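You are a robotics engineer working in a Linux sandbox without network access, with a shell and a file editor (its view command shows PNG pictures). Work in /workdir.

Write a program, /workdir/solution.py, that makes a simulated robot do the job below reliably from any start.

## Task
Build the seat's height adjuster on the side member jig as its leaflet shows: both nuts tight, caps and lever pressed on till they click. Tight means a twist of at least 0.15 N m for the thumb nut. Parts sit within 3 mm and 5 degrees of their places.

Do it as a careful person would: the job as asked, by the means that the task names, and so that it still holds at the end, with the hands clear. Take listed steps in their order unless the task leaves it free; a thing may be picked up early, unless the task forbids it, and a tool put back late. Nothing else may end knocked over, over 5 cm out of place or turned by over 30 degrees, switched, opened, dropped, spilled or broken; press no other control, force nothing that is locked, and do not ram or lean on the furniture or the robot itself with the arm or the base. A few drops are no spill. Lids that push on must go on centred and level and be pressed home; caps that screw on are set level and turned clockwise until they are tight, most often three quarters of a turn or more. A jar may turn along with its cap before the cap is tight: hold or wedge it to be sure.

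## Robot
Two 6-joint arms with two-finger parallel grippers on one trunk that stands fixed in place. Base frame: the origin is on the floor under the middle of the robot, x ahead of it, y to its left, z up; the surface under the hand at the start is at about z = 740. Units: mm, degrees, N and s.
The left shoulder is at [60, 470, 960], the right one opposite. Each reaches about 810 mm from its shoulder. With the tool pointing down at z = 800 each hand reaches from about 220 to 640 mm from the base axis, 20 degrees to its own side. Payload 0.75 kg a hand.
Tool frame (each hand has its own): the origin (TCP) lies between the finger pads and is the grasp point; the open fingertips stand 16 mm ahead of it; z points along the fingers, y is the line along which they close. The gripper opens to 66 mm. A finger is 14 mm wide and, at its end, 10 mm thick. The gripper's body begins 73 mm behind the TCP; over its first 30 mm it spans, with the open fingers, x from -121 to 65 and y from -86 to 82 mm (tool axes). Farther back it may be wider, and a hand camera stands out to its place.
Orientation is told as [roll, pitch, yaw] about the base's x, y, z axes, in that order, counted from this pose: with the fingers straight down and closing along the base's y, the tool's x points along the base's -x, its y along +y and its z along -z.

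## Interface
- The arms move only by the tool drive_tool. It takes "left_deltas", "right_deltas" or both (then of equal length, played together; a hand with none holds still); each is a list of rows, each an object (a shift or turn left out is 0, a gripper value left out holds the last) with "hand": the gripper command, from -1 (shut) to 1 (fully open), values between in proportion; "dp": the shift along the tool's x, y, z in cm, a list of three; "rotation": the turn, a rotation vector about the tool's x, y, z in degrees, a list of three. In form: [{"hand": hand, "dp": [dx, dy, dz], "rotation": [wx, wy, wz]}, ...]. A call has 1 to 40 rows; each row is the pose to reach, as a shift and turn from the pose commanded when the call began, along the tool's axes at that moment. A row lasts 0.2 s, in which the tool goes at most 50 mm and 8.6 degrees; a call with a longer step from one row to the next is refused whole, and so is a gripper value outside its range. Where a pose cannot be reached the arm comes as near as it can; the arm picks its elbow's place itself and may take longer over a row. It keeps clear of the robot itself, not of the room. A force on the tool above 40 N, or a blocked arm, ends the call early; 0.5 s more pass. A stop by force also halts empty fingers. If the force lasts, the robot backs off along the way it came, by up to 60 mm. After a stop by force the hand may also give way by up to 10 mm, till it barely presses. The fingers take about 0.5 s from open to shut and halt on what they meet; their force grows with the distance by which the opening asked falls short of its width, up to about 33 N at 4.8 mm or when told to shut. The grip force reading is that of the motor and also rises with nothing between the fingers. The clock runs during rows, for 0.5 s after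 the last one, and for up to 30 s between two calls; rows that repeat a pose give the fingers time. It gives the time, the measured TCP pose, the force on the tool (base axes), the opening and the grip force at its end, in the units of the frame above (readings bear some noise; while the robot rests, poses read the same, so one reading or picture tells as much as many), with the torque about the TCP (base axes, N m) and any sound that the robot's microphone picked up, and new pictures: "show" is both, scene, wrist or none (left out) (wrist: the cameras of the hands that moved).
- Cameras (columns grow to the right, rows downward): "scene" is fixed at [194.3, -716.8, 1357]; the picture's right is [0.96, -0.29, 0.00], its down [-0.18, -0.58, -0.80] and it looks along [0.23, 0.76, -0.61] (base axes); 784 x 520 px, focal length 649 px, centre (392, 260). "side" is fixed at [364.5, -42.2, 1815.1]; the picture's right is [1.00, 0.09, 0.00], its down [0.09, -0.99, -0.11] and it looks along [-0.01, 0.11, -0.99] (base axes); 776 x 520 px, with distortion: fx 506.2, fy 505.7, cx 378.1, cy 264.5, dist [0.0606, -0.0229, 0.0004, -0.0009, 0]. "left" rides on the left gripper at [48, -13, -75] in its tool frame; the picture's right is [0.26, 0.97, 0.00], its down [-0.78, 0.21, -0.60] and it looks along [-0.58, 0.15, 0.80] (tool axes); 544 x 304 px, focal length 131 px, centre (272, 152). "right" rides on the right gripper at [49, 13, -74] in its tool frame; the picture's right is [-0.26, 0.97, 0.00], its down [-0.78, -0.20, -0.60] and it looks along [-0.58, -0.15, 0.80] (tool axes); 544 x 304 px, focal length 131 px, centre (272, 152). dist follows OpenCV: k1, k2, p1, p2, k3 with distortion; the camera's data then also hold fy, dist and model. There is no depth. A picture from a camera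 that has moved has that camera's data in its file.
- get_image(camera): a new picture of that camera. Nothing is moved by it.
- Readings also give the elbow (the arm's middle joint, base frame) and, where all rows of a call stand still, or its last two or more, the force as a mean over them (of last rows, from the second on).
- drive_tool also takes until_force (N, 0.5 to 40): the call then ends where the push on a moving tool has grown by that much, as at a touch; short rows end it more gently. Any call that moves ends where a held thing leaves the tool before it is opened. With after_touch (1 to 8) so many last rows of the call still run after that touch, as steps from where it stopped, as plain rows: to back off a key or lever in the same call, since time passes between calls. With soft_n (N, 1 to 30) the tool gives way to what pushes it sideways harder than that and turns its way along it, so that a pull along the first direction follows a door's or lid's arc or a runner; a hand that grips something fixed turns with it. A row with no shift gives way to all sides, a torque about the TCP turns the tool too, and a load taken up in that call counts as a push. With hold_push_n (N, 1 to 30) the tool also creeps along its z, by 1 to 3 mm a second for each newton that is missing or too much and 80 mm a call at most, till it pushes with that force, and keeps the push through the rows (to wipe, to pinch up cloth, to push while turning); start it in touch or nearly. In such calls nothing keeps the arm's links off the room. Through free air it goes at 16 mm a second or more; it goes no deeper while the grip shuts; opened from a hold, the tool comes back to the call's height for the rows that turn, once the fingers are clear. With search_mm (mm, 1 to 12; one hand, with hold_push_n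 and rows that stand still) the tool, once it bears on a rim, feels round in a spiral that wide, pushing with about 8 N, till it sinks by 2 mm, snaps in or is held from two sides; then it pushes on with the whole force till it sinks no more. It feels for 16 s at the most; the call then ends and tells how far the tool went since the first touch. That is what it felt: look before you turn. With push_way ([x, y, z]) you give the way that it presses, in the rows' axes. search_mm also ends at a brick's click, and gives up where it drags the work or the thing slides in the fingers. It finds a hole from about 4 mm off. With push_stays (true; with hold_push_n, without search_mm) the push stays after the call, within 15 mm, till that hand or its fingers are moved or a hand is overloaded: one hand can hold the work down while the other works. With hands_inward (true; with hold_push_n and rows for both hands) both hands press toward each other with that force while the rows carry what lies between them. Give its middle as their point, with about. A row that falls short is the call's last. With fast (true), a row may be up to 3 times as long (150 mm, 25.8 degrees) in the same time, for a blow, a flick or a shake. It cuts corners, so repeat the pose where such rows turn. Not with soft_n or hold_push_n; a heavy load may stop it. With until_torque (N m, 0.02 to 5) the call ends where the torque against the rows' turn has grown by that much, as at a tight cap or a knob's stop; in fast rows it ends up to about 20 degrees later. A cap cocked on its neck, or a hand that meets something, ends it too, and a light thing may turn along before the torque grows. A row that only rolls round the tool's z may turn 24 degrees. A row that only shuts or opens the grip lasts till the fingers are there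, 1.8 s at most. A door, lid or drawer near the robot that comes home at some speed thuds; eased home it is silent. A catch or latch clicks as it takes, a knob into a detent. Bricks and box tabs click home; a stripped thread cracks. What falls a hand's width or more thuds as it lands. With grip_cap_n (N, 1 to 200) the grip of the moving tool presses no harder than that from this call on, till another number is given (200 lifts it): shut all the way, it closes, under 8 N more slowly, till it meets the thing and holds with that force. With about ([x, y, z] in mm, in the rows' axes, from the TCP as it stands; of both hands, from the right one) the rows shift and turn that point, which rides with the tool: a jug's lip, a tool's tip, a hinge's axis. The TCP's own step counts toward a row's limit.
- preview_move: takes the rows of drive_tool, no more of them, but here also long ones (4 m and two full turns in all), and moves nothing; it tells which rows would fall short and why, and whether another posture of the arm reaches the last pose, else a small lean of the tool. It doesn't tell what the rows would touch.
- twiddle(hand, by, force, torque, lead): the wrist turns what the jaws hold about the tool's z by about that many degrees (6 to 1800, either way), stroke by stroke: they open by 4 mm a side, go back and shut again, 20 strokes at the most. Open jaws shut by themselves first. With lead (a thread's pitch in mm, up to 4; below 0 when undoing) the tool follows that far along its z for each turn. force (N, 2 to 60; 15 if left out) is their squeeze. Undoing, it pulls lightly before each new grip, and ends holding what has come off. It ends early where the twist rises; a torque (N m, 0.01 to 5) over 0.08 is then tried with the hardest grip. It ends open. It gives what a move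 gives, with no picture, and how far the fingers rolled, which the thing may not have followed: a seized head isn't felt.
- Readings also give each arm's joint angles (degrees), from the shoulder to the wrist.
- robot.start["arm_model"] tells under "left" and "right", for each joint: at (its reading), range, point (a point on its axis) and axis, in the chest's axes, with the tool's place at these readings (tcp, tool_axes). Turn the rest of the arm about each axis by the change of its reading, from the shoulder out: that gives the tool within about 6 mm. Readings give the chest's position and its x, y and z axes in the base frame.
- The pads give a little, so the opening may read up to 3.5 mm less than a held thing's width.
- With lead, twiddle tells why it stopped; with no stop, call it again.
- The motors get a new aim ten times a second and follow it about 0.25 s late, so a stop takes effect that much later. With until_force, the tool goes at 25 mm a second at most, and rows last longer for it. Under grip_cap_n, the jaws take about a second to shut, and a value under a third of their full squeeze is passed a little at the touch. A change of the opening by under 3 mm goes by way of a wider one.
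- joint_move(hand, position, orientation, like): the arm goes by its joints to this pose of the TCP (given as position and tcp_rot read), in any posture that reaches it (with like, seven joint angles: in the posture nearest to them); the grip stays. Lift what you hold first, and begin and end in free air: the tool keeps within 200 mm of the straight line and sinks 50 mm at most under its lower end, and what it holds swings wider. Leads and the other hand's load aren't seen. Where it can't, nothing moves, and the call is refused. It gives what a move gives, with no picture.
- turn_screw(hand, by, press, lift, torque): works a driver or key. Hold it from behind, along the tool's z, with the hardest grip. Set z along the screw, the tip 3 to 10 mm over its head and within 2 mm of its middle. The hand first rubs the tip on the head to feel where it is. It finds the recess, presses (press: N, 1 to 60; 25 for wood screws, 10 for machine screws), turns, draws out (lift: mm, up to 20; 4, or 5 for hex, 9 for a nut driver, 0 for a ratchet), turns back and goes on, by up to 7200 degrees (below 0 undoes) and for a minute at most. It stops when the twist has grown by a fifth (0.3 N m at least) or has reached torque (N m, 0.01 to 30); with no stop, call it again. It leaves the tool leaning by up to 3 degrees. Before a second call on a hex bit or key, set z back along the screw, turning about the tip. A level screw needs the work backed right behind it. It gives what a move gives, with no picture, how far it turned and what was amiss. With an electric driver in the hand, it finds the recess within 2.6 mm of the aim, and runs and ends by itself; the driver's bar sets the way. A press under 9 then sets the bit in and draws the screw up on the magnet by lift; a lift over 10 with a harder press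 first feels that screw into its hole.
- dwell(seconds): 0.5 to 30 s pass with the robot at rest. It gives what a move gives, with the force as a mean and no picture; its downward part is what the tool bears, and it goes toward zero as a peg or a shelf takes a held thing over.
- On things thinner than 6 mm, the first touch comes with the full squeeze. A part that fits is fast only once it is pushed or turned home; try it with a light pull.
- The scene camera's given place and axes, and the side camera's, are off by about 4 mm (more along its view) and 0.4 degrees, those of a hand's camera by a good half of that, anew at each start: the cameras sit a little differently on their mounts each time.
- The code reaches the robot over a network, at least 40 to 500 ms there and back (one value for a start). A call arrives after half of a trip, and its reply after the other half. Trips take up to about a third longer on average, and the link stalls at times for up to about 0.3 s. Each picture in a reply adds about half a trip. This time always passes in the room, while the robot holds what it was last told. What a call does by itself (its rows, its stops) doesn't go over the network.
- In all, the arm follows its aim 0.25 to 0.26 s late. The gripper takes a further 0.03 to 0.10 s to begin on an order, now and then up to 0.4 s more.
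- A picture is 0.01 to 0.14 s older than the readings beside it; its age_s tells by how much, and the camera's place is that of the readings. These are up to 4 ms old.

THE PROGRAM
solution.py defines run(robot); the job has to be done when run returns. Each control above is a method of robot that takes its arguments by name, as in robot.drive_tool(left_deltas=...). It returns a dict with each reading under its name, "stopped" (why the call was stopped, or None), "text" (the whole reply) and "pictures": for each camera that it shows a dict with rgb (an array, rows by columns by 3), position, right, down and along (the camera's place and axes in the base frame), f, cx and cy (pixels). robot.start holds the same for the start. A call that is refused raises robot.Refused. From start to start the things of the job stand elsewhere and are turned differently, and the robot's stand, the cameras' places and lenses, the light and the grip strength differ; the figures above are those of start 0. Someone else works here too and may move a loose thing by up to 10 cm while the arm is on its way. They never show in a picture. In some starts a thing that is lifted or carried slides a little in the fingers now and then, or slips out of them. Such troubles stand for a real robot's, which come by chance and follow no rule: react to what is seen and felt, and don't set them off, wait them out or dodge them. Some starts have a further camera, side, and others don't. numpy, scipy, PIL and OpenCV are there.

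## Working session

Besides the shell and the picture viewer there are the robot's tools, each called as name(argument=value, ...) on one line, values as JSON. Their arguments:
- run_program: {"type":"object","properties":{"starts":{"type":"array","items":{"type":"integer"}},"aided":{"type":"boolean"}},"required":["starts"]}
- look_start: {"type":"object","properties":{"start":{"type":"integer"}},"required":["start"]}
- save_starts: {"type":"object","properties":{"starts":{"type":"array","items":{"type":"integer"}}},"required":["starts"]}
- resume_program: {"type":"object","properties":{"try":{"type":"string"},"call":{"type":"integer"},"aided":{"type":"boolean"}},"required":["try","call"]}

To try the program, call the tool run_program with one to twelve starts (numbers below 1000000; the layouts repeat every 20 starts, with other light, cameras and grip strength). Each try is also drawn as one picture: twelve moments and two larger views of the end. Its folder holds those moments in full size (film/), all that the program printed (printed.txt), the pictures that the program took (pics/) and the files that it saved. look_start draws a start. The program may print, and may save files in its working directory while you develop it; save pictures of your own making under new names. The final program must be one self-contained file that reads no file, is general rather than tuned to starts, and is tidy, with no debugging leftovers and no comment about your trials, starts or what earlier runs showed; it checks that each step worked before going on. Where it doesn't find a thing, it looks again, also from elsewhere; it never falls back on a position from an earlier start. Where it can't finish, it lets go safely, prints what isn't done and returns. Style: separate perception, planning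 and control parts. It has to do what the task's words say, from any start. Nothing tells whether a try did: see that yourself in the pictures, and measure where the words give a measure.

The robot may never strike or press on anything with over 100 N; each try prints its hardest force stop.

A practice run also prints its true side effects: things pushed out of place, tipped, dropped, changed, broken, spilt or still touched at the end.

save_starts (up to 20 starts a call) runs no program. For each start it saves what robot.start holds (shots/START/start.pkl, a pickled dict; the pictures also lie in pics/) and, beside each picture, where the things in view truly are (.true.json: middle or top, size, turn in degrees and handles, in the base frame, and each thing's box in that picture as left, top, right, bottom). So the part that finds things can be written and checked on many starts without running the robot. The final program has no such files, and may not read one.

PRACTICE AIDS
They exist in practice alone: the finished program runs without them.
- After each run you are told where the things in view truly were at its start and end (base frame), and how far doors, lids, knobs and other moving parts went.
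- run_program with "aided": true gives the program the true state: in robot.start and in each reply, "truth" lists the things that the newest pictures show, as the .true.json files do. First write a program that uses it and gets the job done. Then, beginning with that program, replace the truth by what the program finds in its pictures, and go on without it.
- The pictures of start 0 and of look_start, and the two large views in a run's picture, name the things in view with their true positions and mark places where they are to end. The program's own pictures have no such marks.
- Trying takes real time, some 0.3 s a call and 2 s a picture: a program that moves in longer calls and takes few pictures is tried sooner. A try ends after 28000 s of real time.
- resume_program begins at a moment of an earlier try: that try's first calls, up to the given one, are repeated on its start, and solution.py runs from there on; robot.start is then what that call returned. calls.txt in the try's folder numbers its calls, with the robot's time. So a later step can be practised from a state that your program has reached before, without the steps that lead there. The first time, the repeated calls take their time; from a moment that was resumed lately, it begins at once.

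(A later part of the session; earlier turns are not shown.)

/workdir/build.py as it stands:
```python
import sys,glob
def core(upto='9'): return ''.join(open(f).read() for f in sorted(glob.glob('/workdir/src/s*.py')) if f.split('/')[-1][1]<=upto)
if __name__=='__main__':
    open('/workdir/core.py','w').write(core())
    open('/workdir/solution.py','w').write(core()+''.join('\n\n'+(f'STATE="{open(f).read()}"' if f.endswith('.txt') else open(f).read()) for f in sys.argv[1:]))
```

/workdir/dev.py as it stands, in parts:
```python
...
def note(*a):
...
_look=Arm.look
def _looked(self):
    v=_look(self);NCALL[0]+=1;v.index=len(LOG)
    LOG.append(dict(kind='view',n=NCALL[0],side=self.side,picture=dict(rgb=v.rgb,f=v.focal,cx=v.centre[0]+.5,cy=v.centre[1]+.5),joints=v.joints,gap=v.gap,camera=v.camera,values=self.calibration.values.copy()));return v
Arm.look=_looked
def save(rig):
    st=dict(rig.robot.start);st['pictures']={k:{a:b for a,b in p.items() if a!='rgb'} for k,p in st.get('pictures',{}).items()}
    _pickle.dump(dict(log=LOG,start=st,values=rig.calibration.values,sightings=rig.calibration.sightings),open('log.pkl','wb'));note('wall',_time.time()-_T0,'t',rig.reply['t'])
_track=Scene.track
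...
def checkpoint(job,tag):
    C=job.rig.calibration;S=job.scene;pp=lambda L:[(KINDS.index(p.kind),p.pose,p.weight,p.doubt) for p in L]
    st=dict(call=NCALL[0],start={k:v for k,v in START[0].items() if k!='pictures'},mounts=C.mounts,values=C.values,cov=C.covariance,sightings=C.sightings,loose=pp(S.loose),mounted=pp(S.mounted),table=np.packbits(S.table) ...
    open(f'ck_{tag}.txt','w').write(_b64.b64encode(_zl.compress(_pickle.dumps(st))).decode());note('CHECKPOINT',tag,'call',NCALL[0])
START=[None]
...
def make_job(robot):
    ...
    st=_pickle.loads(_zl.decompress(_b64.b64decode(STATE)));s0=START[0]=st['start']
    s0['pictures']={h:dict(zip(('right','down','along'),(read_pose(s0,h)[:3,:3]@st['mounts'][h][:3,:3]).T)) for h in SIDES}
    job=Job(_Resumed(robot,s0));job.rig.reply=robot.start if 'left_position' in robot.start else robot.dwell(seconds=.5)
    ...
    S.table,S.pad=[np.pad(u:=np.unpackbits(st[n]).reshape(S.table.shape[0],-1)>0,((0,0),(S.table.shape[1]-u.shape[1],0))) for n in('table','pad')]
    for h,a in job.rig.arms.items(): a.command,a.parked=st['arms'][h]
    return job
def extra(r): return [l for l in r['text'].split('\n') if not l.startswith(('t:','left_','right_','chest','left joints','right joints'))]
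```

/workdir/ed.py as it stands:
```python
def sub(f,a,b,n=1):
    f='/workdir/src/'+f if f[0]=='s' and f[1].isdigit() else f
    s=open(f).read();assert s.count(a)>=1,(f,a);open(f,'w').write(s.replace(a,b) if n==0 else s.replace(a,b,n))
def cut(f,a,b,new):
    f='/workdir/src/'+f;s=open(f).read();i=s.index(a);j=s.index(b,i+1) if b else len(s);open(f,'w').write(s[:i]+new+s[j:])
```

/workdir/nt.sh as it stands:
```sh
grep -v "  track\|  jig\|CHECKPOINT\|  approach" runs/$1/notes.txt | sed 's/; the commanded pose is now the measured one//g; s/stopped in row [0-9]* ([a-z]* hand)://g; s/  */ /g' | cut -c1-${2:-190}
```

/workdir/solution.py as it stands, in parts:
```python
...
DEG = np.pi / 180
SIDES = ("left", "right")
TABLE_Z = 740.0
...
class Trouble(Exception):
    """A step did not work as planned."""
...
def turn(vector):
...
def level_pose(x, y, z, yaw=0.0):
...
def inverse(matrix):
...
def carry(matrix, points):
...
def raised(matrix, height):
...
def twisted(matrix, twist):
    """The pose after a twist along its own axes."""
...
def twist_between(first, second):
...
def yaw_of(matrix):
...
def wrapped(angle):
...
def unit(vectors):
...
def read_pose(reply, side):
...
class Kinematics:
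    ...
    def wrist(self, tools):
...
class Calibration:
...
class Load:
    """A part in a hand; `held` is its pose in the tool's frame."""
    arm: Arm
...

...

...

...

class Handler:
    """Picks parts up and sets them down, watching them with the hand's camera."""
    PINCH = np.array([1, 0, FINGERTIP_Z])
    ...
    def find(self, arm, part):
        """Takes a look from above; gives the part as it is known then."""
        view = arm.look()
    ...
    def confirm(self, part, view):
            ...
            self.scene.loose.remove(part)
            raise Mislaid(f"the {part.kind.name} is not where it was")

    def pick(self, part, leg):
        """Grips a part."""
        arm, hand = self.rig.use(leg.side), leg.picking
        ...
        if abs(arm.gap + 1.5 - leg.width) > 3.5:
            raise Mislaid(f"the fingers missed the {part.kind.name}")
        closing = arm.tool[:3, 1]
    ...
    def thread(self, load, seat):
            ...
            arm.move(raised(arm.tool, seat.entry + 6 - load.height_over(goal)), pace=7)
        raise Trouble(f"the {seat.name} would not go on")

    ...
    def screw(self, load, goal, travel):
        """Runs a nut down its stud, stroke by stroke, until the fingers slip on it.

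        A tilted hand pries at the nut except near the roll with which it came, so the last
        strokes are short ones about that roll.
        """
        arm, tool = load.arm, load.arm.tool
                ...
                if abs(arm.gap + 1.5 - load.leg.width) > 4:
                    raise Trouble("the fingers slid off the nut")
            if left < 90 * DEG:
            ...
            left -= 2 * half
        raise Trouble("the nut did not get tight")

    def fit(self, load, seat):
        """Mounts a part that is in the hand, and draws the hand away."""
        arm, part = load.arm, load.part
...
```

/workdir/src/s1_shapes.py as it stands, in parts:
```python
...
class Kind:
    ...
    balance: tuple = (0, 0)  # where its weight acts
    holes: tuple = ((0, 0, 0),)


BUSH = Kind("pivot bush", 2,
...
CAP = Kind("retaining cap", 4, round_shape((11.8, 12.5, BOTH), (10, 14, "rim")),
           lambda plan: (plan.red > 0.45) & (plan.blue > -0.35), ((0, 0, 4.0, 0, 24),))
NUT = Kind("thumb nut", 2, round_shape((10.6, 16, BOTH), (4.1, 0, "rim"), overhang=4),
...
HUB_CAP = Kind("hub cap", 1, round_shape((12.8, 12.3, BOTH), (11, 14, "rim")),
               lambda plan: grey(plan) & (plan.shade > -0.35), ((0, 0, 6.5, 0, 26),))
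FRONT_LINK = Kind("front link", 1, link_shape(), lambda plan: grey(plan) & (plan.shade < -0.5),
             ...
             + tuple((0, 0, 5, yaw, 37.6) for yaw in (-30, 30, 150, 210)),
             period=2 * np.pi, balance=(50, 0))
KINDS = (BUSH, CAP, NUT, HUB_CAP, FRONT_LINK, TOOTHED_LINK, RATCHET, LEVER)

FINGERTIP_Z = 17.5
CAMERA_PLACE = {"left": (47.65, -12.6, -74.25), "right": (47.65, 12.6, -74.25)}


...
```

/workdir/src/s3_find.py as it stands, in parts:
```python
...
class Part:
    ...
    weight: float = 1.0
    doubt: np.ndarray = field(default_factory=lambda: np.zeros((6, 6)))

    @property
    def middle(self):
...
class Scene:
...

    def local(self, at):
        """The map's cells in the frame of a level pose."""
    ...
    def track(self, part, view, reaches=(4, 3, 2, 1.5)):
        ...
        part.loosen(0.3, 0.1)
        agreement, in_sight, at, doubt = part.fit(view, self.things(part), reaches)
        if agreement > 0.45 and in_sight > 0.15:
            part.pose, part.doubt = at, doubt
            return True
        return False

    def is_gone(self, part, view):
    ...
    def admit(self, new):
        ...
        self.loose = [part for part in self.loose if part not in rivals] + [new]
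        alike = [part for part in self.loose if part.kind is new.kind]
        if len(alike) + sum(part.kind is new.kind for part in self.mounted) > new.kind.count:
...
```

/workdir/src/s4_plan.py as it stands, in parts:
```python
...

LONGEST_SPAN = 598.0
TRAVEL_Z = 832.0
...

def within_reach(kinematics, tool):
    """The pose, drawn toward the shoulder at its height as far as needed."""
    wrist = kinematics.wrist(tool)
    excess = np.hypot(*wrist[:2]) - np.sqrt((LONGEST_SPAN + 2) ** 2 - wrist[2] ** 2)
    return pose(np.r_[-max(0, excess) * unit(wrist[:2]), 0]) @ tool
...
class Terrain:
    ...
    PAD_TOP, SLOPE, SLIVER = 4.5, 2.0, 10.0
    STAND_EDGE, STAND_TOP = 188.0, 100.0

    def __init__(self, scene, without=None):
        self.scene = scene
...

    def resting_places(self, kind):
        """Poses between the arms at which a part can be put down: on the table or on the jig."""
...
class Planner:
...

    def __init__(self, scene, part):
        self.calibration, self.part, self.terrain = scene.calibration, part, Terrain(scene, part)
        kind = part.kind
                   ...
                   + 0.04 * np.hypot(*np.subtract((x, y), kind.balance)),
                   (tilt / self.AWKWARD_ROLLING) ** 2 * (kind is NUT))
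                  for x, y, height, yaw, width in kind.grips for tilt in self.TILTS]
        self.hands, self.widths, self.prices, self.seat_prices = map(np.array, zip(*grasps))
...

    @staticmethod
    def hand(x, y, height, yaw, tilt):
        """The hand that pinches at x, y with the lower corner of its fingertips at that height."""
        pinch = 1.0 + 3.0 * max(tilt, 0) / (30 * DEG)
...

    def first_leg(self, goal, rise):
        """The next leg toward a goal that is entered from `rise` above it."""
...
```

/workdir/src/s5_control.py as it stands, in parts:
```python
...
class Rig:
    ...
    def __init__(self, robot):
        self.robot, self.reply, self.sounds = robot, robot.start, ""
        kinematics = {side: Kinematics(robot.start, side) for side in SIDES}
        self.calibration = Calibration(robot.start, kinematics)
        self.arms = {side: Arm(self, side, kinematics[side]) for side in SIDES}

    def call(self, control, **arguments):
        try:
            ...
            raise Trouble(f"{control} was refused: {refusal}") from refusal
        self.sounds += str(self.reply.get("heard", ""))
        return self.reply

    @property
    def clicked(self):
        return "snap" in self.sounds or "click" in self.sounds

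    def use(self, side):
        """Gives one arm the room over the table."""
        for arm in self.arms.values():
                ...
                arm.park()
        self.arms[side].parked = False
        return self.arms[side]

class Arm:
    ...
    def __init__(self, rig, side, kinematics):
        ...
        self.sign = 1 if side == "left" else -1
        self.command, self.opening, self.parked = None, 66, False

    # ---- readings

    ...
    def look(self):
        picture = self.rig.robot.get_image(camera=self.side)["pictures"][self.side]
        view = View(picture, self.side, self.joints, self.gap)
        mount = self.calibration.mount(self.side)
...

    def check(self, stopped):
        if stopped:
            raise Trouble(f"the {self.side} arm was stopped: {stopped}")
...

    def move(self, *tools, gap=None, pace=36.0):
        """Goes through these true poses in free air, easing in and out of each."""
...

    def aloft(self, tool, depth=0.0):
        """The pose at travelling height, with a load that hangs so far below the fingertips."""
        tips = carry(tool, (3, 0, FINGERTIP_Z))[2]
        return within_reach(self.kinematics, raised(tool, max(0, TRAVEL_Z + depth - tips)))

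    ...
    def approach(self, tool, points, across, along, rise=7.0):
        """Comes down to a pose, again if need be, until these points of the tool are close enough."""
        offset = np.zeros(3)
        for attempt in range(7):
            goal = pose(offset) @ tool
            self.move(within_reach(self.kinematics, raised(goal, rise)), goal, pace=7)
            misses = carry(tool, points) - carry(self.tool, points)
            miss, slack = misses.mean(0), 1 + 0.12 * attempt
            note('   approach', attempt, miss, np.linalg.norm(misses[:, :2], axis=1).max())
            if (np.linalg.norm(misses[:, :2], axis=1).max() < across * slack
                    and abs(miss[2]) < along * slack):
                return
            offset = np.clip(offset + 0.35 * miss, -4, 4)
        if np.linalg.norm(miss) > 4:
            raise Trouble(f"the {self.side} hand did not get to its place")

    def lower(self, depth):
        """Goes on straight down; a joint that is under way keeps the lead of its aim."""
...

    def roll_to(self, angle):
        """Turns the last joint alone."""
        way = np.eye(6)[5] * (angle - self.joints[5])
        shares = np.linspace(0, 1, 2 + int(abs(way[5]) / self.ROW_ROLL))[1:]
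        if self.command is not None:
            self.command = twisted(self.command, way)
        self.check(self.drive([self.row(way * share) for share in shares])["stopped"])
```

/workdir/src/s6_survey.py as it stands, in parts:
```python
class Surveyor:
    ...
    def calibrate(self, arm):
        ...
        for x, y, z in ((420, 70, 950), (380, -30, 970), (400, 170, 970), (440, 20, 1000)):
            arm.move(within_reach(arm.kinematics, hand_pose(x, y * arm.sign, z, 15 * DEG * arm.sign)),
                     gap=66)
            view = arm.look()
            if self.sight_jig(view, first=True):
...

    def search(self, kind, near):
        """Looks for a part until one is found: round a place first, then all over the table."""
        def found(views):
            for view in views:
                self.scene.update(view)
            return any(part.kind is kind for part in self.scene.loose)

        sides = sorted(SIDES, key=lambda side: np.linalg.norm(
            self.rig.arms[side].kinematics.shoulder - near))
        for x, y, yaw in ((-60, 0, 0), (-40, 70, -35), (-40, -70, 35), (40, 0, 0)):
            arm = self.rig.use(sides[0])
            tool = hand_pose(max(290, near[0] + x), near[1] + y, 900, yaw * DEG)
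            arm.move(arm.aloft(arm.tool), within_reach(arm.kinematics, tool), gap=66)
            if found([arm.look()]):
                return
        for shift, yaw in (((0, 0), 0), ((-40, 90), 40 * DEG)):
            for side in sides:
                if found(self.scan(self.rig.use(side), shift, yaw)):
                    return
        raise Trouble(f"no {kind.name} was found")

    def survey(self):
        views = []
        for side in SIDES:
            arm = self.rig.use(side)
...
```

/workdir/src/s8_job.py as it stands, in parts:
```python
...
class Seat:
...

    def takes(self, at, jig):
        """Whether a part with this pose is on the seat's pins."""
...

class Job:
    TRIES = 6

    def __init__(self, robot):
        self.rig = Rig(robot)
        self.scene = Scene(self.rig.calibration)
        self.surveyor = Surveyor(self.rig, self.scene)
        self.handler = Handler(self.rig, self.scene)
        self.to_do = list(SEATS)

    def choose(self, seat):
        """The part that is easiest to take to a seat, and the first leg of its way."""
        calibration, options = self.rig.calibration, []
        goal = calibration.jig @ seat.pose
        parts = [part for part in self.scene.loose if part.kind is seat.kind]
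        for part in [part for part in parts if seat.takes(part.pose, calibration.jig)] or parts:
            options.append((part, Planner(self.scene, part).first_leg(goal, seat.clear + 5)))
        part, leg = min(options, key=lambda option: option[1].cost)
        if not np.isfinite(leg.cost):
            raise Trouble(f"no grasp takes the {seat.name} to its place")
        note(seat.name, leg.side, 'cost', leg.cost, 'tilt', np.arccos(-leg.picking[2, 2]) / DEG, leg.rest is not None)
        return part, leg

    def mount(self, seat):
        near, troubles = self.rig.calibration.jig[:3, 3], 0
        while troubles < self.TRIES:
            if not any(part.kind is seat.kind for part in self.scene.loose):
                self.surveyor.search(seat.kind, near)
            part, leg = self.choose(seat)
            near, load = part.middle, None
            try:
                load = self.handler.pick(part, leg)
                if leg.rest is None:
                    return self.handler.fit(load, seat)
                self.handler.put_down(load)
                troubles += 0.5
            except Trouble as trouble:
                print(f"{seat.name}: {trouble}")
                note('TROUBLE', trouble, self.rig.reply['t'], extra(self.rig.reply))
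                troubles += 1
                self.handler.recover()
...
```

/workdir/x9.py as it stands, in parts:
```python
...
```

View /workdir/v/a.png

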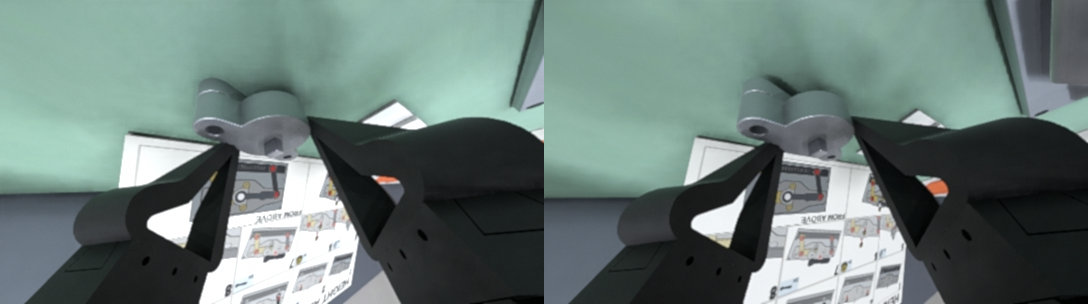

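```bash
cd /workdir
cp -r src src_024 && python3 - <<'E'
from ed import *
# ---- shapes
sub('s1_shapes.py','''    holes: tuple = ((0, 0, 0),)
''','''    holes: tuple = ((0, 0, 0),)
    pushes: tuple = ()      # like grips: where the fingertips press it home
''')
sub('s1_shapes.py','''(plan.blue > -0.35), ((0, 0, 4.0, 0, 24),))''','''(plan.blue > -0.35), ((0, 0, 4.0, 0, 24),),
           pushes=((0, 0, 14, 0, 0),))''')
sub('s1_shapes.py','''((0, 0, 6.5, 0, 26),))''','''((0, 0, 6.5, 0, 26),),
               pushes=((0, 0, 14, 0, 0),))''')
sub('s1_shapes.py','''period=2 * np.pi, balance=(50, 0))''','''period=2 * np.pi, balance=(50, 0),
             pushes=tuple((0, 0, 16, yaw, 29) for yaw in range(0, 360, 15)))''')
# ---- planning
sub('s4_plan.py','LONGEST_SPAN = 598.0','LONGEST_SPAN = 597.5')
sub('s4_plan.py','''def within_reach(kinematics, tool):''','''def within_reach(kinematics, tool, span=LONGEST_SPAN):''')
sub('s4_plan.py','(LONGEST_SPAN + 2) ** 2','span ** 2')
sub('s4_plan.py','''    STAND_EDGE, STAND_TOP = 188.0, 100.0
''','''    STAND_EDGE, STAND_TOP = 188.0, 100.0
    HEADROOM, LOWEST_WAY = 13.0, 24.0
''')
sub('s4_plan.py','''    def resting_places(self, kind):''','''    def route(self, tools, points):
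        """Lifts a way until these points of the tool clear everything; gives its corners."""
        places = points @ np.swapaxes(tools[:, :3, :3], 1, 2) + tools[:, None, :3, 3]
        floor = np.clip(self.at(self.grown[16], places) + self.HEADROOM, self.LOWEST_WAY, None)
        lifts = (TABLE_Z + floor - places[..., 2]).max(1).clip(0, 110)
        gone = np.r_[0, np.linalg.norm(np.diff(places[..., :2], axis=0), axis=2).mean(1).cumsum()]
        heights = (tools[:, 2, 3] + lifts - 0.7 * abs(gone[:, None] - gone)).max(1)
        corners = [0]
        for last in range(2, len(tools)):
            ends, stretch = [corners[-1], last], slice(corners[-1], last)
            excess = np.interp(gone[stretch], gone[ends], heights[ends]) - heights[stretch]
            if excess.min() < -2 or excess.max() > 10:
                corners.append(last - 1)
        return [raised(tools[k], heights[k] - tools[k, 2, 3]) for k in corners + [-1]]

    def resting_places(self, kind):''')
sub('s4_plan.py','''    def __init__(self, scene, part):
        self.calibration, self.part, self.terrain''','''    def __init__(self, scene, part, grips=None):
        self.calibration, self.part, self.terrain''')
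sub('s4_plan.py','''(tilt / self.AWKWARD_ROLLING) ** 2 * (kind is NUT))
                  for x, y, height, yaw, width in kind.grips for''','''min((tilt / self.AWKWARD_ROLLING) ** 2, self.REGRASP) * (kind is NUT))
                  for x, y, height, yaw, width in grips or kind.grips for''')
sub('s4_plan.py','''    def first_leg(self, goal, rise):''','''    def in_place(self):
        """The best grasp for a part that is to stay where it is."""
        return self.leg(self.part.pose, self.spins, np.zeros(len(self.spins)), self.part.pose, 15,
                        self.seat_prices)

    def first_leg(self, goal, rise):''')
# ---- control
sub('s5_control.py','''        self.sounds += str(self.reply.get("heard", ""))
        return self.reply

    @property
    def clicked(self):
        return "snap" in self.sounds or "click" in self.sounds
''','''        self.listen(self.reply)
        return self.reply

    def picture(self, side):
        reply = self.robot.get_image(camera=side)
        self.listen(reply)
        return reply["pictures"][side]

    def listen(self, reply):
        sounds = str(reply.get("heard", ""))
        self.clicked = "snap" in sounds or "click" in sounds or self.clicked and "pop" not in sounds
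''')
sub('s5_control.py','self.robot, self.reply, self.sounds = robot, robot.start, ""','self.robot, self.reply, self.clicked = robot, robot.start, False')
sub('s5_control.py','''        self.command, self.opening, self.parked = None, 66, False
''','''        self.command, self.opening, self.parked = None, 66, False
        self.lens = carry(inverse(read_pose(rig.reply, side)), rig.reply["pictures"][side]["position"])
''')
sub('s5_control.py','''        picture = self.rig.robot.get_image(camera=self.side)["pictures"][self.side]
''','''        """A view taken with the arm at rest."""
        for _ in range(4):
            picture = self.rig.picture(self.side)
            lens = carry(read_pose(self.rig.reply, self.side), self.lens)
            note('   drift', np.linalg.norm(picture["position"] - lens))
            if np.linalg.norm(picture["position"] - lens) < 1:
                break
            self.rig.call("dwell", seconds=0.6)
''')
sub('s5_control.py','''    def check(self, stopped):
        if stopped:''','''    def only_let_go(self, stopped):
        """Whether a stop says no more than that open fingers have parted from a thing."""
        return bool(stopped) and self.opening > 0 and "left the tool" in stopped

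    def check(self, stopped):
        if stopped:''')
cut('s5_control.py','    def move(self','    def aloft','''    def posture(self, tool):
        """The readings for a true pose, with the elbow kept bent."""
        joints = self.calibration.readings(self.side, within_reach(self.kinematics, tool, 604))
        return self.kinematics.joints(within_reach(self.kinematics, self.kinematics.tool(joints)))

    def move(self, *tools, gap=None, pace=36.0):
        """Goes through these true poses in free air, easing in and out of each."""
        for _ in range(2):
            path = [self.joints]
            for tool in tools:
                path += sweep(self.kinematics, path[-1], self.posture(tool), pace)
            aims = self.aims_along(path[1:])
            stopped = self.send(aims, gap)
            if not self.only_let_go(stopped):
                break
        self.check(stopped)
        if self.command is None:
            self.set_command(aims[-1])

    def way_to(self, tool):
        """The true poses that a move to this one passes, close together."""
        path = [self.joints] + sweep(self.kinematics, self.joints, self.posture(tool), 10)
        return np.array([self.calibration.tool(self.side, joints) for joints in path])

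''')
sub('s5_control.py','return within_reach(self.kinematics, raised(tool, max(0, TRAVEL_Z + depth - tips)))','return raised(tool, max(0, TRAVEL_Z - tips))')
sub('s5_control.py','''    def aloft(self, tool, depth=0.0):
        """The pose at travelling height, with a load that hangs so far below the fingertips."""''','''    @staticmethod
    def aloft(tool):
        """The pose at the height at which an empty hand travels."""''')
cut('s5_control.py','        offset = np.zeros(3)','    def lower','''        offset = np.zeros(3)
        for attempt in range(10):
            goal = pose(offset) @ tool
            self.move(raised(goal, rise), goal, pace=7)
            misses = carry(tool, points) - carry(self.tool, points)
            miss, slack = misses.mean(0), 1 + 0.02 * attempt * (attempt + 3)
            note('   approach', attempt, miss, np.linalg.norm(misses[:, :2], axis=1).max())
            if (np.linalg.norm(misses[:, :2], axis=1).max() < across * slack
                    and abs(miss[2]) < along * slack):
                return
            offset = np.clip(offset + miss / min(attempt + 2.5, 4), -6, 6)
        raise Trouble(f"the {self.side} hand did not get to its place")

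''')
cut('s5_control.py','    def roll_to',None,'''    def roll_to(self, angle):
        """Turns the last joint alone."""
        for _ in range(2):
            way = np.eye(6)[5] * (angle - self.joints[5])
            shares = np.linspace(0, 1, 2 + int(abs(way[5]) / self.ROW_ROLL))[1:]
            if self.command is not None:
                self.command = twisted(self.command, way)
            stopped = self.drive([self.row(way * share) for share in shares])["stopped"]
            if not self.only_let_go(stopped):
                break
        self.check(stopped)
''')
import re
s=open('src/s6_survey.py').read()
s=s.replace('''arm.move(within_reach(arm.kinematics, hand_pose(x, y * arm.sign, z, 15 * DEG * arm.sign)),
                     gap=66)''','arm.move(hand_pose(x, y * arm.sign, z, 15 * DEG * arm.sign), gap=66)')
s=s.replace('''arm.move(within_reach(arm.kinematics, hand_pose(
                jig_x + x, jig_y + y * arm.sign, z, yaw * DEG * arm.sign, tilt * DEG)))''','''arm.move(hand_pose(jig_x + x, jig_y + y * arm.sign, z, yaw * DEG * arm.sign, tilt * DEG))''')
s=s.replace('''arm.move(within_reach(arm.kinematics, hand_pose(
                x + shift[0], jig_y + (y + shift[1]) * arm.sign, z, yaw * arm.sign, tilt * DEG)),
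                gap=66)''','''arm.move(hand_pose(x + shift[0], jig_y + (y + shift[1]) * arm.sign, z,
                               yaw * arm.sign, tilt * DEG), gap=66)''')
s=s.replace('within_reach(arm.kinematics, tool)','tool')
open('src/s6_survey.py','w').write(s)
sub('s5_control.py','''        """The readings for a true pose, with the elbow kept bent."""''','''        """The readings for a true pose, or for one nearer by, so that the elbow stays bent."""''')
E
cat > src/s7_hand.py <<'E'


@dataclass
class Load:
    """A part in a hand; `held` is its pose in the tool's frame."""
    arm: Arm
    part: Part
    leg: Leg
    held: np.ndarray

    @property
    def pose(self):
        return self.arm.tool @ self.held

    def height_over(self, goal):
        return self.pose[2, 3] - goal[2, 3]

    def tool_for(self, goal, height=0.0):
        return raised(goal, height) @ inverse(self.held)


class Handler:
    """Picks parts up and sets them down, watching them with the hand's camera."""
    SLIDES = [pose(PINCH + (x, 0, z), turn((0, angle * DEG, 0))) @ pose(-PINCH)
              for x in (0, -4, 4) for z in (0, -4, 4, 8) for angle in (0, -7, 7, -14, 14, -22, 22)]

    def __init__(self, rig, scene):
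        self.rig, self.scene, self.load = rig, scene, None

    def find(self, arm, part):
        """Takes a look from above; gives the part as it is known then."""
        view = arm.look()
        self.scene.update(view)
        found = min(self.scene.loose_of(part.kind), default=None,
                    key=lambda each: np.linalg.norm(each.middle - part.middle))
        if found is None or np.linalg.norm(found.middle - part.middle) > 8:
            raise Trouble(f"the {part.kind.name} is not where it was")
        if abs(wrapped(yaw_of(found.pose) - yaw_of(part.pose))) > 90 * DEG:
            found.pose = found.pose @ level_pose(0, 0, 0, part.kind.period)
        found.loosen((2, 2, 0.3), (0.1, 0.1, 2))
        self.confirm(found, view)
        return found

    def confirm(self, part, view):
        if not self.scene.track(part, view):
            self.scene.loose.remove(part)
            raise Trouble(f"the {part.kind.name} is not where it was")

    def pick(self, part, leg):
        """Grips a part."""
        arm, hand = self.rig.use(leg.side), leg.picking
        opening = min(66, leg.width + Planner.PICK_PLAY)
        tool = part.pose @ hand
        overhead = pose(-30 * unit(tool[:3, 0] * (1, 1, 0))) @ tool
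        arm.move(arm.aloft(arm.tool), arm.aloft(overhead), gap=66)
        part = self.find(arm, part)
        if np.isinf(Terrain(self.scene, part).crowding(raised(part.pose @ hand, 3), opening - 3)):
            raise Trouble(f"something has come in the way of the {part.kind.name}")
        above = part.kind.shape.top - carry(hand, PINCH)[2] + 8
        arm.move(raised(part.pose @ hand, above + 12), raised(part.pose @ hand, above), gap=opening)
        self.confirm(part, arm.look())
        arm.approach(part.pose @ hand, [PINCH], 1.5, 1.0)
        arm.grip(0)
        if abs(arm.gap + 1.5 - leg.width) > 3.5:
            raise Trouble(f"the fingers missed the {part.kind.name}")
        closing = arm.tool[:3, 1]
        miss = (carry(arm.tool, PINCH) - carry(part.pose @ hand, PINCH)) @ closing
        part.pose = pose(miss * closing * (1, 1, 0)) @ part.pose
        part.turn_by(hand @ inverse(leg.placing))
        part.loosen((0.6, 0.6, 0.2), 1.5)
        self.confirm(part, arm.look())
        self.scene.vacate(part)
        self.load = Load(arm, part, leg, inverse(arm.tool) @ part.pose)
        return self.load

    def watch(self, load):
        """Sees how a part lies in the hand, where it may have slid; gives the view."""
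        view, part, before = load.arm.look(), load.part, load.part.agreement
        part.pose = load.pose
        part.loosen(0.3, 1.5)
        if not self.scene.track(part, view) or part.agreement < before - 0.15:
            guesses = [load.arm.tool @ slide @ load.held for slide in self.SLIDES]
            best = self.scene.best_fit(part.kind, guesses, view, 1.5, 3)
            note('SLID?', before, part.agreement, best.agreement, twist_between(load.pose, best.pose) / (1, 1, 1, DEG, DEG, DEG))
            if best.agreement > max(part.agreement + 0.12, 0.5):
                part.pose, part.doubt, part.agreement = best.pose, best.doubt, best.agreement
            elif part.agreement < 0.35:
                raise Trouble(f"the {part.kind.name} is not seen in the hand")
        load.held = inverse(load.arm.tool) @ part.pose
        return view

    def carry_over(self, load, hover):
        """Takes the load to a pose of the tool, no higher than is needed."""
        arm, shape = load.arm, load.part.kind.shape
        points = np.vstack([carry(load.held, shape.points * (1, 1, 0)), *hand_points(arm.gap)])
        corners = Terrain(self.scene).route(arm.way_to(raised(hover, 8)), points)
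        note('route', *[np.round(carry(each, PINCH) - (0, 0, TABLE_Z)) for each in corners])
        arm.move(corners[0], *corners, hover, pace=26)

    def let_go(self, load):
        load.arm.grip(min(66, load.leg.width + Planner.PLACE_PLAY))
        self.load = None

    @staticmethod
    def withdraw(arm, part):
        arm.move(raised(arm.tool, part.kind.shape.top + 12), pace=15)

    def put_down(self, load):
        arm, part, goal = load.arm, load.part, load.leg.rest @ load.leg.spin
        self.carry_over(load, load.tool_for(goal, 12))
        with suppress(Trouble):
            self.watch(load)
        arm.move(load.tool_for(goal, 3), pace=8)
        arm.lower(load.height_over(goal) + 1)
        place = load.pose
        self.let_go(load)
        part.pose = level_pose(*place[:2, 3], goal[2, 3], yaw_of(place) * (part.kind.period > 0))
        part.doubt, part.weight = np.zeros((6, 6)), 1.0
        part.loosen((2, 2, 0.6), (0.1, 0.1, 3))
        self.scene.loose.append(part)
        self.withdraw(arm, part)

    def free_hand(self, seat):
        """Empties and lifts the hand after trouble: a part stays on its seat, or is put down."""
        arm, load, self.load = self.rig.active, self.load, None
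        if load and arm.holding and not seat.takes(load.pose, self.rig.calibration.jig):
            Planner(self.scene, load.part).nearest_rest(load.leg, arm.tool)
            self.put_down(load)
            return
        if arm.opening < arm.gap + 5:
            arm.grip(min(66, arm.gap + 9))
        arm.move(raised(arm.tool, 25), arm.aloft(raised(arm.tool, 25)), pace=15)


class Fitter:
    """Mounts a part on one seat, and checks that it sits right and holds."""
    LEAD, STROKE, TIGHT, STEEPEST = 1.25, 150 * DEG, 0.21, 17 * DEG

    def __init__(self, handler, seat):
        self.handler, self.rig, self.scene, self.seat = handler, handler.rig, handler.scene, seat
        self.rig.clicked, self.tight, self.turn_left = False, False, None
        self.place = self.rig.calibration.jig @ seat.pose

    @property
    def fast(self):
        return self.rig.clicked if self.seat.pressed else self.tight or self.seat.kind is not NUT

    def holds(self, at):
        return self.seat.takes(at, self.rig.calibration.jig)

    # ---- with the part in the hand

    def line_up(self, load, height, tolerance):
        """Brings the load's holes just over their pins; gives its goal as seen."""
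        self.place = self.scene.jig_as_seen(self.handler.watch(load), load.part) @ self.seat.pose
        goal = self.place @ load.leg.spin
        miss = twist_between(goal, load.pose)
        note('miss', miss[:3], miss[3:] / DEG, 'held', load.held[:3, 3])
        if not self.seat.kind.period:
            goal = goal @ level_pose(0, 0, 0, miss[5])
        load.arm.approach(load.tool_for(goal, height + 2.5), carry(load.held, self.seat.kind.holes),
                          tolerance, 1.8)
        note('entry', (load.pose - goal)[:3, 3])
        return goal

    def thread(self, load):
        """Lowers a part over its pins until it rests."""
        arm, seat = load.arm, self.seat
        entered = max(seat.entry - 2.5, (seat.entry + seat.rest) / 2)
        if not self.holds(load.pose):
            self.handler.carry_over(load, load.tool_for(self.place @ load.leg.spin, seat.clear + 9))
            if seat.clear > seat.entry:
                self.line_up(load, seat.clear, 1.5)
        for attempt in range(4):
            goal = self.line_up(load, seat.entry, 0.8)
            arm.lower(load.height_over(goal) - max(seat.entry - 6, seat.rest - 1.5))
            note('in', (load.pose - goal)[:3, 3], arm.force)
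            if attempt and load.height_over(goal) > entered:
                arm.push(10, search_mm=4)
                note('SEARCH', (load.pose - goal)[:3, 3], arm.force, extra(self.rig.reply))
            if load.height_over(goal) < entered:
                for _ in range(2):
                    if load.height_over(goal) > seat.rest + 1.2 and not self.rig.clicked:
                        arm.lower(load.height_over(goal) - seat.rest + 1.5)
                note('down', (load.pose - goal)[:3, 3], arm.force, self.rig.clicked)
            if self.rig.clicked or load.height_over(goal) < min(entered, seat.rest + seat.leeway):
                return
            arm.move(raised(arm.tool, seat.entry + 6 - load.height_over(goal)), pace=7)
        arm.move(raised(arm.tool, seat.clear - seat.entry + 5), pace=7)
        raise Trouble(f"the {seat.name} would not go on")

    def press(self, arm, *forces):
        """Presses down harder and harder, until there is a click."""
        for force in forces:
            if not self.rig.clicked:
                arm.push(force)
                note('push', force, carry(arm.tool, PINCH) - self.place[:3, 3], arm.force, self.rig.clicked)

    def screw(self, load):
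        """Runs a nut down its stud, stroke by stroke, until the fingers slip on it.

        A tilted hand pries at the nut except near the roll with which it came, so the last
        strokes are short ones about that roll.
        """
        arm, tool, firm = load.arm, load.arm.tool, 0
        level, slant = arm.joints[5], np.linalg.norm(tool[:2, 2])
        tool = pose(self.place[:3, 3] - carry(tool, (0, 0, FINGERTIP_Z - 5)) + (0, 0, 5)) @ tool
        note('span', np.linalg.norm(arm.kinematics.wrist(tool)), 'level', level / DEG, 'slant', slant / DEG, 'left', self.turn_left / DEG)
        if self.turn_left > 2 * self.STROKE:
            arm.roll_to(self.STROKE)
            self.turn_left -= self.STROKE - level
        for _ in range(25):
            half = np.clip(self.turn_left / 2, 30 * DEG, self.STROKE)
            middle = np.clip(level, half - self.STROKE, self.STROKE - half)
            arm.hold(raised(tool, max(2 + (25 if half > 35 * DEG else 19) * slant, 4,
                                      4 + self.LEAD * self.turn_left / (2 * np.pi))))
            self.handler.let_go(load)
            arm.roll_to(middle - half)
            note('  return', half / DEG, carry(arm.tool, PINCH) - self.place[:3, 3], arm.force)
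            arm.grip(0)
            twists, near_end = [], self.turn_left < 90 * DEG
            self.turn_left -= 2 * half
            for share in (-0.25, 0.15, 0.55, 0.9) if near_end else (1,):
                arm.roll_to(middle + share * half)
                twists.append(arm.twist)
                if abs(arm.gap + 1.5 - load.leg.width) > 4:
                    raise Trouble("the fingers slid off the nut")
            note('  twists', np.array(twists), arm.force)
            firm += near_end and np.mean(twists) > 0.6 * self.TIGHT
            if firm > 3 or firm > 1 and max(twists) > self.TIGHT:
                self.tight = True
                return
        raise Trouble("the nut did not get tight")

    def start_nut(self, load):
        """Screws a nut on; a steeply tilted hand only starts it, and leaves it for a new grasp."""
        arm, per_mm = load.arm, 2 * np.pi / self.LEAD
        if self.holds(load.pose):
            if self.turn_left is None:
                self.turn_left = per_mm * max(0, load.height_over(self.place) - 1.5)
            arm.push(8)
            return self.screw(load)
        self.thread(load)
        self.turn_left = per_mm * (self.seat.rest - 0.3)
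        if np.linalg.norm(arm.tool[:2, 2]) < self.STEEPEST:
            return self.screw(load)
        arm.roll_to(arm.joints[5] + 40 * DEG)
        self.turn_left -= 40 * DEG
        return None

    def fit(self, load):
        """Mounts a part that is in the hand, and draws the hand away."""
        if self.seat.kind is NUT:
            self.start_nut(load)
        else:
            self.thread(load)
        if self.seat.pressed:
            self.press(load.arm, 10, 15)
        self.handler.let_go(load)
        self.handler.withdraw(load.arm, load.part)

    # ---- with the hand empty

    def look_at_seat(self, ahead):
        """Looks down at the seat from the arm's own side, with it so far ahead of the camera."""
        arm, (x, y, z) = self.rig.active, self.place[:3, 3]
        way = unit((self.place[:3, 3] - arm.kinematics.shoulder) * (1, 1, 0))
        tool = hand_pose(x, y, z + 45, np.arctan2(way[1], way[0]))
        arm.move(arm.aloft(arm.tool), arm.aloft(pose((48 - ahead) * way) @ tool), gap=66)
        return arm.look()

    def part_in(self, view, thorough):
        """The part as this view shows it on the seat, or None; and whether it sits right."""
        seat, kind = self.seat, self.seat.kind
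        place = self.scene.jig_as_seen(view) @ seat.pose if thorough else self.place
        guesses = [place]
        if thorough:
            guesses += [raised(place, height) for height in np.arange(3, seat.clear + 1, 3)]
        if thorough and seat.kind.stored:
            guesses += [raised(place, abs(lift) / 2) @ pose(axes=turn((0, lift / 100, 0)))
                        for lift in (-14, -7, 7, 14)]
        part = self.scene.best_fit(kind, guesses, view, (1, 1, 2), 2, favour=0.06)
        misses = carry(part.pose, kind.holes) - carry(place, kind.holes)
        turned = np.linalg.norm(twist_between(place, part.pose)[3:])
        note('SEATED', seat.name, thorough, part.agreement, *misses, turned / DEG, self.rig.reply['t'])
        if part.agreement < (0.6 if thorough else 0.45) or not self.holds(part.pose):
            return None, False
        return part, np.linalg.norm(misses, axis=1).max() < 3.2 and turned < 5 * DEG

    def inspect(self, trusted):
        """Gives the part on the seat, or None, and whether it sits right.

        The view from where the hand is will do if the fitting went well, though not for a
        link, either end of which may have caught on its collar.
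        """
        if trusted and not self.seat.kind.stored:
            part, right = self.part_in(self.rig.active.look(), thorough=False)
            if right:
                return part, True
        findings = [self.part_in(self.look_at_seat(ahead), thorough=True) for ahead in (70, 20)]
        findings = [(part, right) for part, right in findings if part]
        return min(findings, key=lambda finding: finding[1], default=(None, False))

    def press_home(self, part):
        """Presses on a part with the fingertips, right over its pin."""
        leg = Planner(self.scene, part, part.kind.pushes).in_place()
        if np.isinf(leg.cost):
            return
        arm, tool = self.rig.use(leg.side), part.pose @ leg.picking
        arm.move(arm.aloft(arm.tool), arm.aloft(raised(tool, 16)), raised(tool, 12), gap=leg.width)
        arm.approach(raised(tool, 5), [PINCH], 1.2, 1.5)
        arm.lower(5)
        self.press(arm, 12, 18, 24, 27)
        self.handler.withdraw(arm, part)

    def settle(self, trusted):
        """Tells whether the seat is filled for good; a part that is only on it counts as loose."""
        part, right = self.inspect(trusted)
        if part and self.seat.pressed and not self.fast:
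            self.press_home(part)
            part, right = self.inspect(trusted=False)
        if right and self.fast:
            part.pose = self.rig.calibration.jig @ self.seat.pose
            self.scene.mounted.append(part)
            return True
        if part:
            self.scene.loose.append(part)
        return False
E
python3 - <<'E'
import sys;sys.path.insert(0,'/workdir')
from ed import *
sub('s1_shapes.py','FINGERTIP_Z = 17.5\n','FINGERTIP_Z = 17.5\nPINCH = np.array([1, 0, FINGERTIP_Z])\n')
sub('s5_control.py','''        self.arms = {side: Arm(self, side, kinematics[side]) for side in SIDES}
''','''        self.arms = {side: Arm(self, side, kinematics[side]) for side in SIDES}
        self.active = self.arms[SIDES[0]]
''')
sub('s5_control.py','''        self.arms[side].parked = False
        return self.arms[side]''','''        self.active = self.arms[side]
        self.active.parked = False
        return self.active''')
sub('s3_find.py','''    doubt: np.ndarray = field(default_factory=lambda: np.zeros((6, 6)))
''','''    doubt: np.ndarray = field(default_factory=lambda: np.zeros((6, 6)))
    agreement: float = 0.0      # of its edges with the last view of it
''')
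sub('s3_find.py','''        agreement, in_sight, at, doubt = part.fit(view, self.things(part), reaches)
        if agreement > 0.45 and in_sight > 0.15:
            part.pose, part.doubt = at, doubt
            return True
        return False
''','''        part.agreement, in_sight, at, doubt = part.fit(view, self.things(part), reaches)
        if part.agreement > 0.45 and in_sight > 0.12:
            part.pose, part.doubt = at, doubt
            return True
        return False

    def best_fit(self, kind, guesses, view, shift, angle, favour=0.0):
        """The part that fits a view best near one of these poses; the first may be favoured."""
        parts = [Part(kind, guess) for guess in guesses]
        for part in parts:
            part.loosen(shift, angle)
            agreement, in_sight, part.pose, part.doubt = part.fit(view, self.things())
            part.agreement = agreement * (in_sight > 0.12)
        return max(parts, key=lambda part: part.agreement + favour * (part is parts[0]))

    def jig_as_seen(self, view, *held):
        """The jig's pose for the arm in the posture of this view."""
        into = inverse(view.camera)
        others = self.things()[1:] + [(part.kind.shape, part.pose) for part in held]
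        expected, covariance = self.calibration.expect(view.side, view.joints)
        fit = view.fit(JIG, expected, 4 * covariance,
                       others=[(shape, into @ at) for shape, at in others])
        note('   jig', fit.seen, fit.agreement, (view.camera @ fit.pose - self.calibration.jig)[:3, 3])
        return view.camera @ fit.pose if fit.agreement > 0.6 else self.calibration.jig
''')
sub('s3_find.py','''    def local(self, at):''','''    def loose_of(self, kind):
        return [part for part in self.loose if part.kind is kind]

    def local(self, at):''')
sub('s3_find.py','alike = [part for part in self.loose if part.kind is new.kind]','alike = self.loose_of(new.kind)')
sub('s6_survey.py','return any(part.kind is kind for part in self.scene.loose)','return self.scene.loose_of(kind)')
sub('s8_job.py','''    def takes(self, at, jig):''','''    @property
    def leeway(self):
        """How far above its rest a part may seem to be and still count as down."""
        return 4.0 if self.pressed else 2.2

    def takes(self, at, jig):''')
cut('s8_job.py','class Job:',None,'''class Job:
    """Fills the seats in the leaflet's order."""
    TRIES = 9

    def __init__(self, robot):
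        self.rig = Rig(robot)
        self.scene = Scene(self.rig.calibration)
        self.surveyor = Surveyor(self.rig, self.scene)
        self.handler = Handler(self.rig, self.scene)
        self.to_do = list(SEATS)
        self.last_seen = None

    def choose(self, seat):
        """The part that is easiest to take to a seat, and the first leg of its way."""
        jig, options = self.rig.calibration.jig, []
        for part in self.scene.loose_of(seat.kind):
            planner = Planner(self.scene, part)
            if seat.takes(part.pose, jig):
                options = [(part, planner.in_place())]
                break
            options.append((part, planner.first_leg(jig @ seat.pose, seat.clear + 5)))
        part, leg = min(options, key=lambda option: option[1].cost)
        if np.isinf(leg.cost):
            raise Trouble(f"no grasp takes the {seat.name} to its place")
        note(seat.name, leg.side, 'cost', leg.cost, 'tilt', np.arccos(-leg.picking[2, 2]) / DEG, leg.rest is not None, part.middle)
        return part, leg

    def attempt(self, fitter):
        """One pick and place; tells whether the seat is filled after it."""
        seat = fitter.seat
        if len(self.scene.loose_of(seat.kind)) < sum(each.kind is seat.kind for each in self.to_do):
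            self.surveyor.search(seat.kind, self.last_seen)
        part, leg = self.choose(seat)
        self.last_seen = part.middle
        load = self.handler.pick(part, leg)
        if leg.rest is not None:
            self.handler.put_down(load)
            return False
        fitter.fit(load)
        return fitter.settle(trusted=True)

    def recover(self, fitter):
        """Frees the hand after trouble; tells whether the seat is filled all the same."""
        tips = carry(self.rig.active.tool, PINCH)
        if self.handler.load:
            self.last_seen = tips
        self.handler.free_hand(fitter.seat)
        if np.linalg.norm(tips[:2] - fitter.place[:2, 3]) > 80 or any(
                fitter.holds(part.pose) for part in self.scene.loose_of(fitter.seat.kind)):
            return False
        return fitter.settle(trusted=False)

    def mount(self, seat):
        fitter = Fitter(self.handler, seat)
        step = self.attempt
        for _ in range(self.TRIES):
            try:
                if step(fitter):
                    return
                step = self.attempt
            except Trouble as trouble:
                print(f"{seat.name}: {trouble}")
                note('TROUBLE', trouble, self.rig.reply['t'])
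                step = self.recover
        raise Trouble(f"the {seat.name} was given up")

    def work(self):
        self.surveyor.survey()
        while self.to_do:
            self.mount(self.to_do[0])
            self.to_do.pop(0)

    def finish(self):
        """Lets go, takes the hands clear and tells how things stand."""
        if self.to_do:
            with suppress(Trouble):
                self.handler.free_hand(self.to_do[0])
        for arm in self.rig.arms.values():
            if not arm.parked:
                with suppress(Trouble):
                    arm.park()
        if self.to_do:
            print("Not done:", ", ".join(seat.name for seat in self.to_do))
        else:
            print("The height adjuster is built.")
''')
sub('s8_job.py','TRIES = 9','TRIES = 14')
sub('s8_job.py','self.last_seen = None','self.last_seen = np.array([400, 0, TABLE_Z])')
cut('s6_survey.py','    def search','    def survey','''    def search(self, kind, near):
        """Looks for one more part of a kind: round a place first, then all over the table."""
        known = len(self.scene.loose_of(kind))

        def found(views):
            for view in views:
                self.scene.update(view)
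            return len(self.scene.loose_of(kind)) > known

        sides = sorted(SIDES, key=lambda side: np.linalg.norm(
            self.rig.arms[side].kinematics.shoulder - near))
        for x, y, yaw in ((-60, 0, 0), (-40, 70, -35), (-40, -70, 35), (40, 0, 0)):
            arm = self.rig.use(sides[0])
            tool = hand_pose(max(290, near[0] + x), near[1] + y, 900, yaw * DEG)
            arm.move(arm.aloft(arm.tool), tool, gap=66)
            if found([arm.look()]):
                return
        for shift, yaw in (((0, 0), 0), ((-40, 90), 40 * DEG)):
            for side in sides:
                if found(self.scan(self.rig.use(side), shift, yaw)):
                    return
        raise Trouble(f"a {kind.name} is missing")

''')
sub('dev.py',"s0['pictures']={h:dict(zip(('right','down','along'),(read_pose(s0,h)[:3,:3]@st['mounts'][h][:3,:3]).T)) for h in SIDES}","s0['pictures']=st['pictures']")
sub('dev.py',"mounts=C.mounts,","pictures={h:{a:b for a,b in START[0]['pictures'][h].items() if a!='rgb'} for h in SIDES},active=job.rig.active.side,")
sub('dev.py',"    for h,a in job.rig.arms.items(): a.command","    job.rig.active=job.rig.arms[st['active']]\n    for h,a in job.rig.arms.items(): a.command")
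sub('dev.py',"v=_look(self);NCALL[0]+=1;","v=_look(self);")
sub('dev.py',"Arm.look=_looked","Arm.look=_looked\n_pic=Rig.picture\ndef _counted(self,side): NCALL[0]+=1;return _pic(self,side)\nRig.picture=_counted")
sub('nt.sh','  approach"','  approach\\|  drift"')
E
python3 build.py dev.py x9.py; python3 -m pyflakes solution.py 2>/dev/null | head; python3 -c "import solution"; cat t10.py | head -40
```

```text
from dv import *
import time
from lay import truth
J=pickle.load(open('jigs.pkl','rb'))
KN={k.name:k for k in KINDS}
def mypose(t):
    F=level_pose(*t['centre'][:2],t['foot_top_z'][0],t['yaw']*DEG)
    return F@{'toothed link':level_pose(9.5,17,0),'ratchet unit':level_pose(0,0,0,np.pi/2),'height lever':level_pose(54.5,0,0,np.pi)}.get(t['name'],np.eye(4)) if KN[t['name']].period else level_pose(*F[:3,3])
def link(a,b,z): return level_pose(*(np.add(a,b)/2),z,np.arctan2(b[1]-a[1],b[0]-a[0]))
SEATS=[(BUSH,level_pose(*p,26),20) for p in(REAR_PIN,FRONT_PIN)]+[(TOOTHED_LINK,link(REAR_PIN,REAR_RAIL_PIN,28.3),18),(FRONT_LINK,link(FRONT_PIN,FRONT_RAIL_PIN,28.3),18)]+[(CAP,level_pose(*p,36),10) for p in(REAR_PIN,FRONT_PIN,REAR_RAIL_PIN,FRONT_RAIL_PIN)]+[(RATCHET,level_pose(30,-18,26),40)]+[(NUT,level_pose(*p,55),11) for p in STUDS]+[(LEVER,level_pose(30,-18,55,np.pi/2),12),(HUB_CAP,level_pose(30,-18,66),5)]
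def tl(T): return int(round(np.degrees(np.arccos(-T[2,2]))))
if __name__=='__main__':
  for s in map(int,sys.argv[1:]) if sys.argv[1:] else range(20):
    st=shot(s);K={h:Kinematics(st,h) for h in SIDES};C=Calibration(st,K);C.values[-4:-2]=J[s][:2];S=Scene(C);t0=time.time()
    for t in truth(s):
        if t['name'] in KN: S.loose.append(Part(KN[t['name']],mypose(t)))
    x,y=np.moveaxis(S.places,2,0);S.table=(x>232)&(y<J[s][1]+450)&~((x>J[s][0]+285)&(abs(y-J[s][1]-60)<230))
    for p in S.loose:
        if p.kind.stored:S.table&=~(abs(S.local(p.pose)-(0,-8))<(90,45)).all(2)
    out=[];q5=180
    for k,seat,rise in SEATS:
        goal=C.jig@seat;cands=[p for p in S.loose if p.kind is k]
        if not cands: out.append('?');continue
        p=min(cands,key=lambda p:np.linalg.norm(p.middle-goal[:3,3]));o=''
        for n in range(3):
            leg=Planner(S,p).first_leg(goal,rise+5)
            if not np.isfinite(leg.cost): o+='FAIL';S.vacate(p);break
            a=p.pose@leg.picking;dest=(goal if leg.rest is None else leg.rest)@leg.spin;b=dest@leg.placing;k_=K[leg.side]
            q=np.array(sweep(k_,*[k_.joints(within_reach(k_,raised(T,TRAVEL_Z-z))) for T,z in((a,p.pose[2,3]),(b,dest[2,3]))],30))/DEG;q5=min(q5,q[:,4].min())
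            if abs(np.diff(q,axis=0)).max(initial=0)>12:o+='JUMP';print(q)
            o+=f'{leg.side[0]}{tl(a)}'+(f'/{tl(b)}' if tl(a)!=tl(b) else'')+('' if leg.rest is None else 'm' if dest[2,3]>750 else 't');S.vacate(p);p.pose=dest
            if leg.rest is None:break
            S.loose.append(p)
        p.pose=goal;S.mounted.append(p);out.append(k.name[:2]+':'+o)
    print(s,int(J[s][1]),*out,'q5 %d %.0fs'%(q5,time.time()-t0),flush=True)
```

```bash
cd /workdir && python3 - <<'E'
from ed import *
cut('s7_hand.py',"        goal = self.place @ load.leg.spin\n        miss","        load.arm.approach(load.tool_for(goal, height + 2.5)","""        spin, period = yaw_of(inverse(self.place) @ load.pose), self.seat.kind.period
        goal = self.place @ level_pose(0, 0, 0, period * round(spin / period) if period else spin)
        note('miss', twist_between(goal, load.pose) / (1, 1, 1, DEG, DEG, DEG), 'held', load.held[:3, 3])
""")
E
python3 build.py dev.py x9.py; python3 -c "import solution"; pip list 2>/dev/null | grep -i "flake\|lint\|style"
```

```text
(no output)
```

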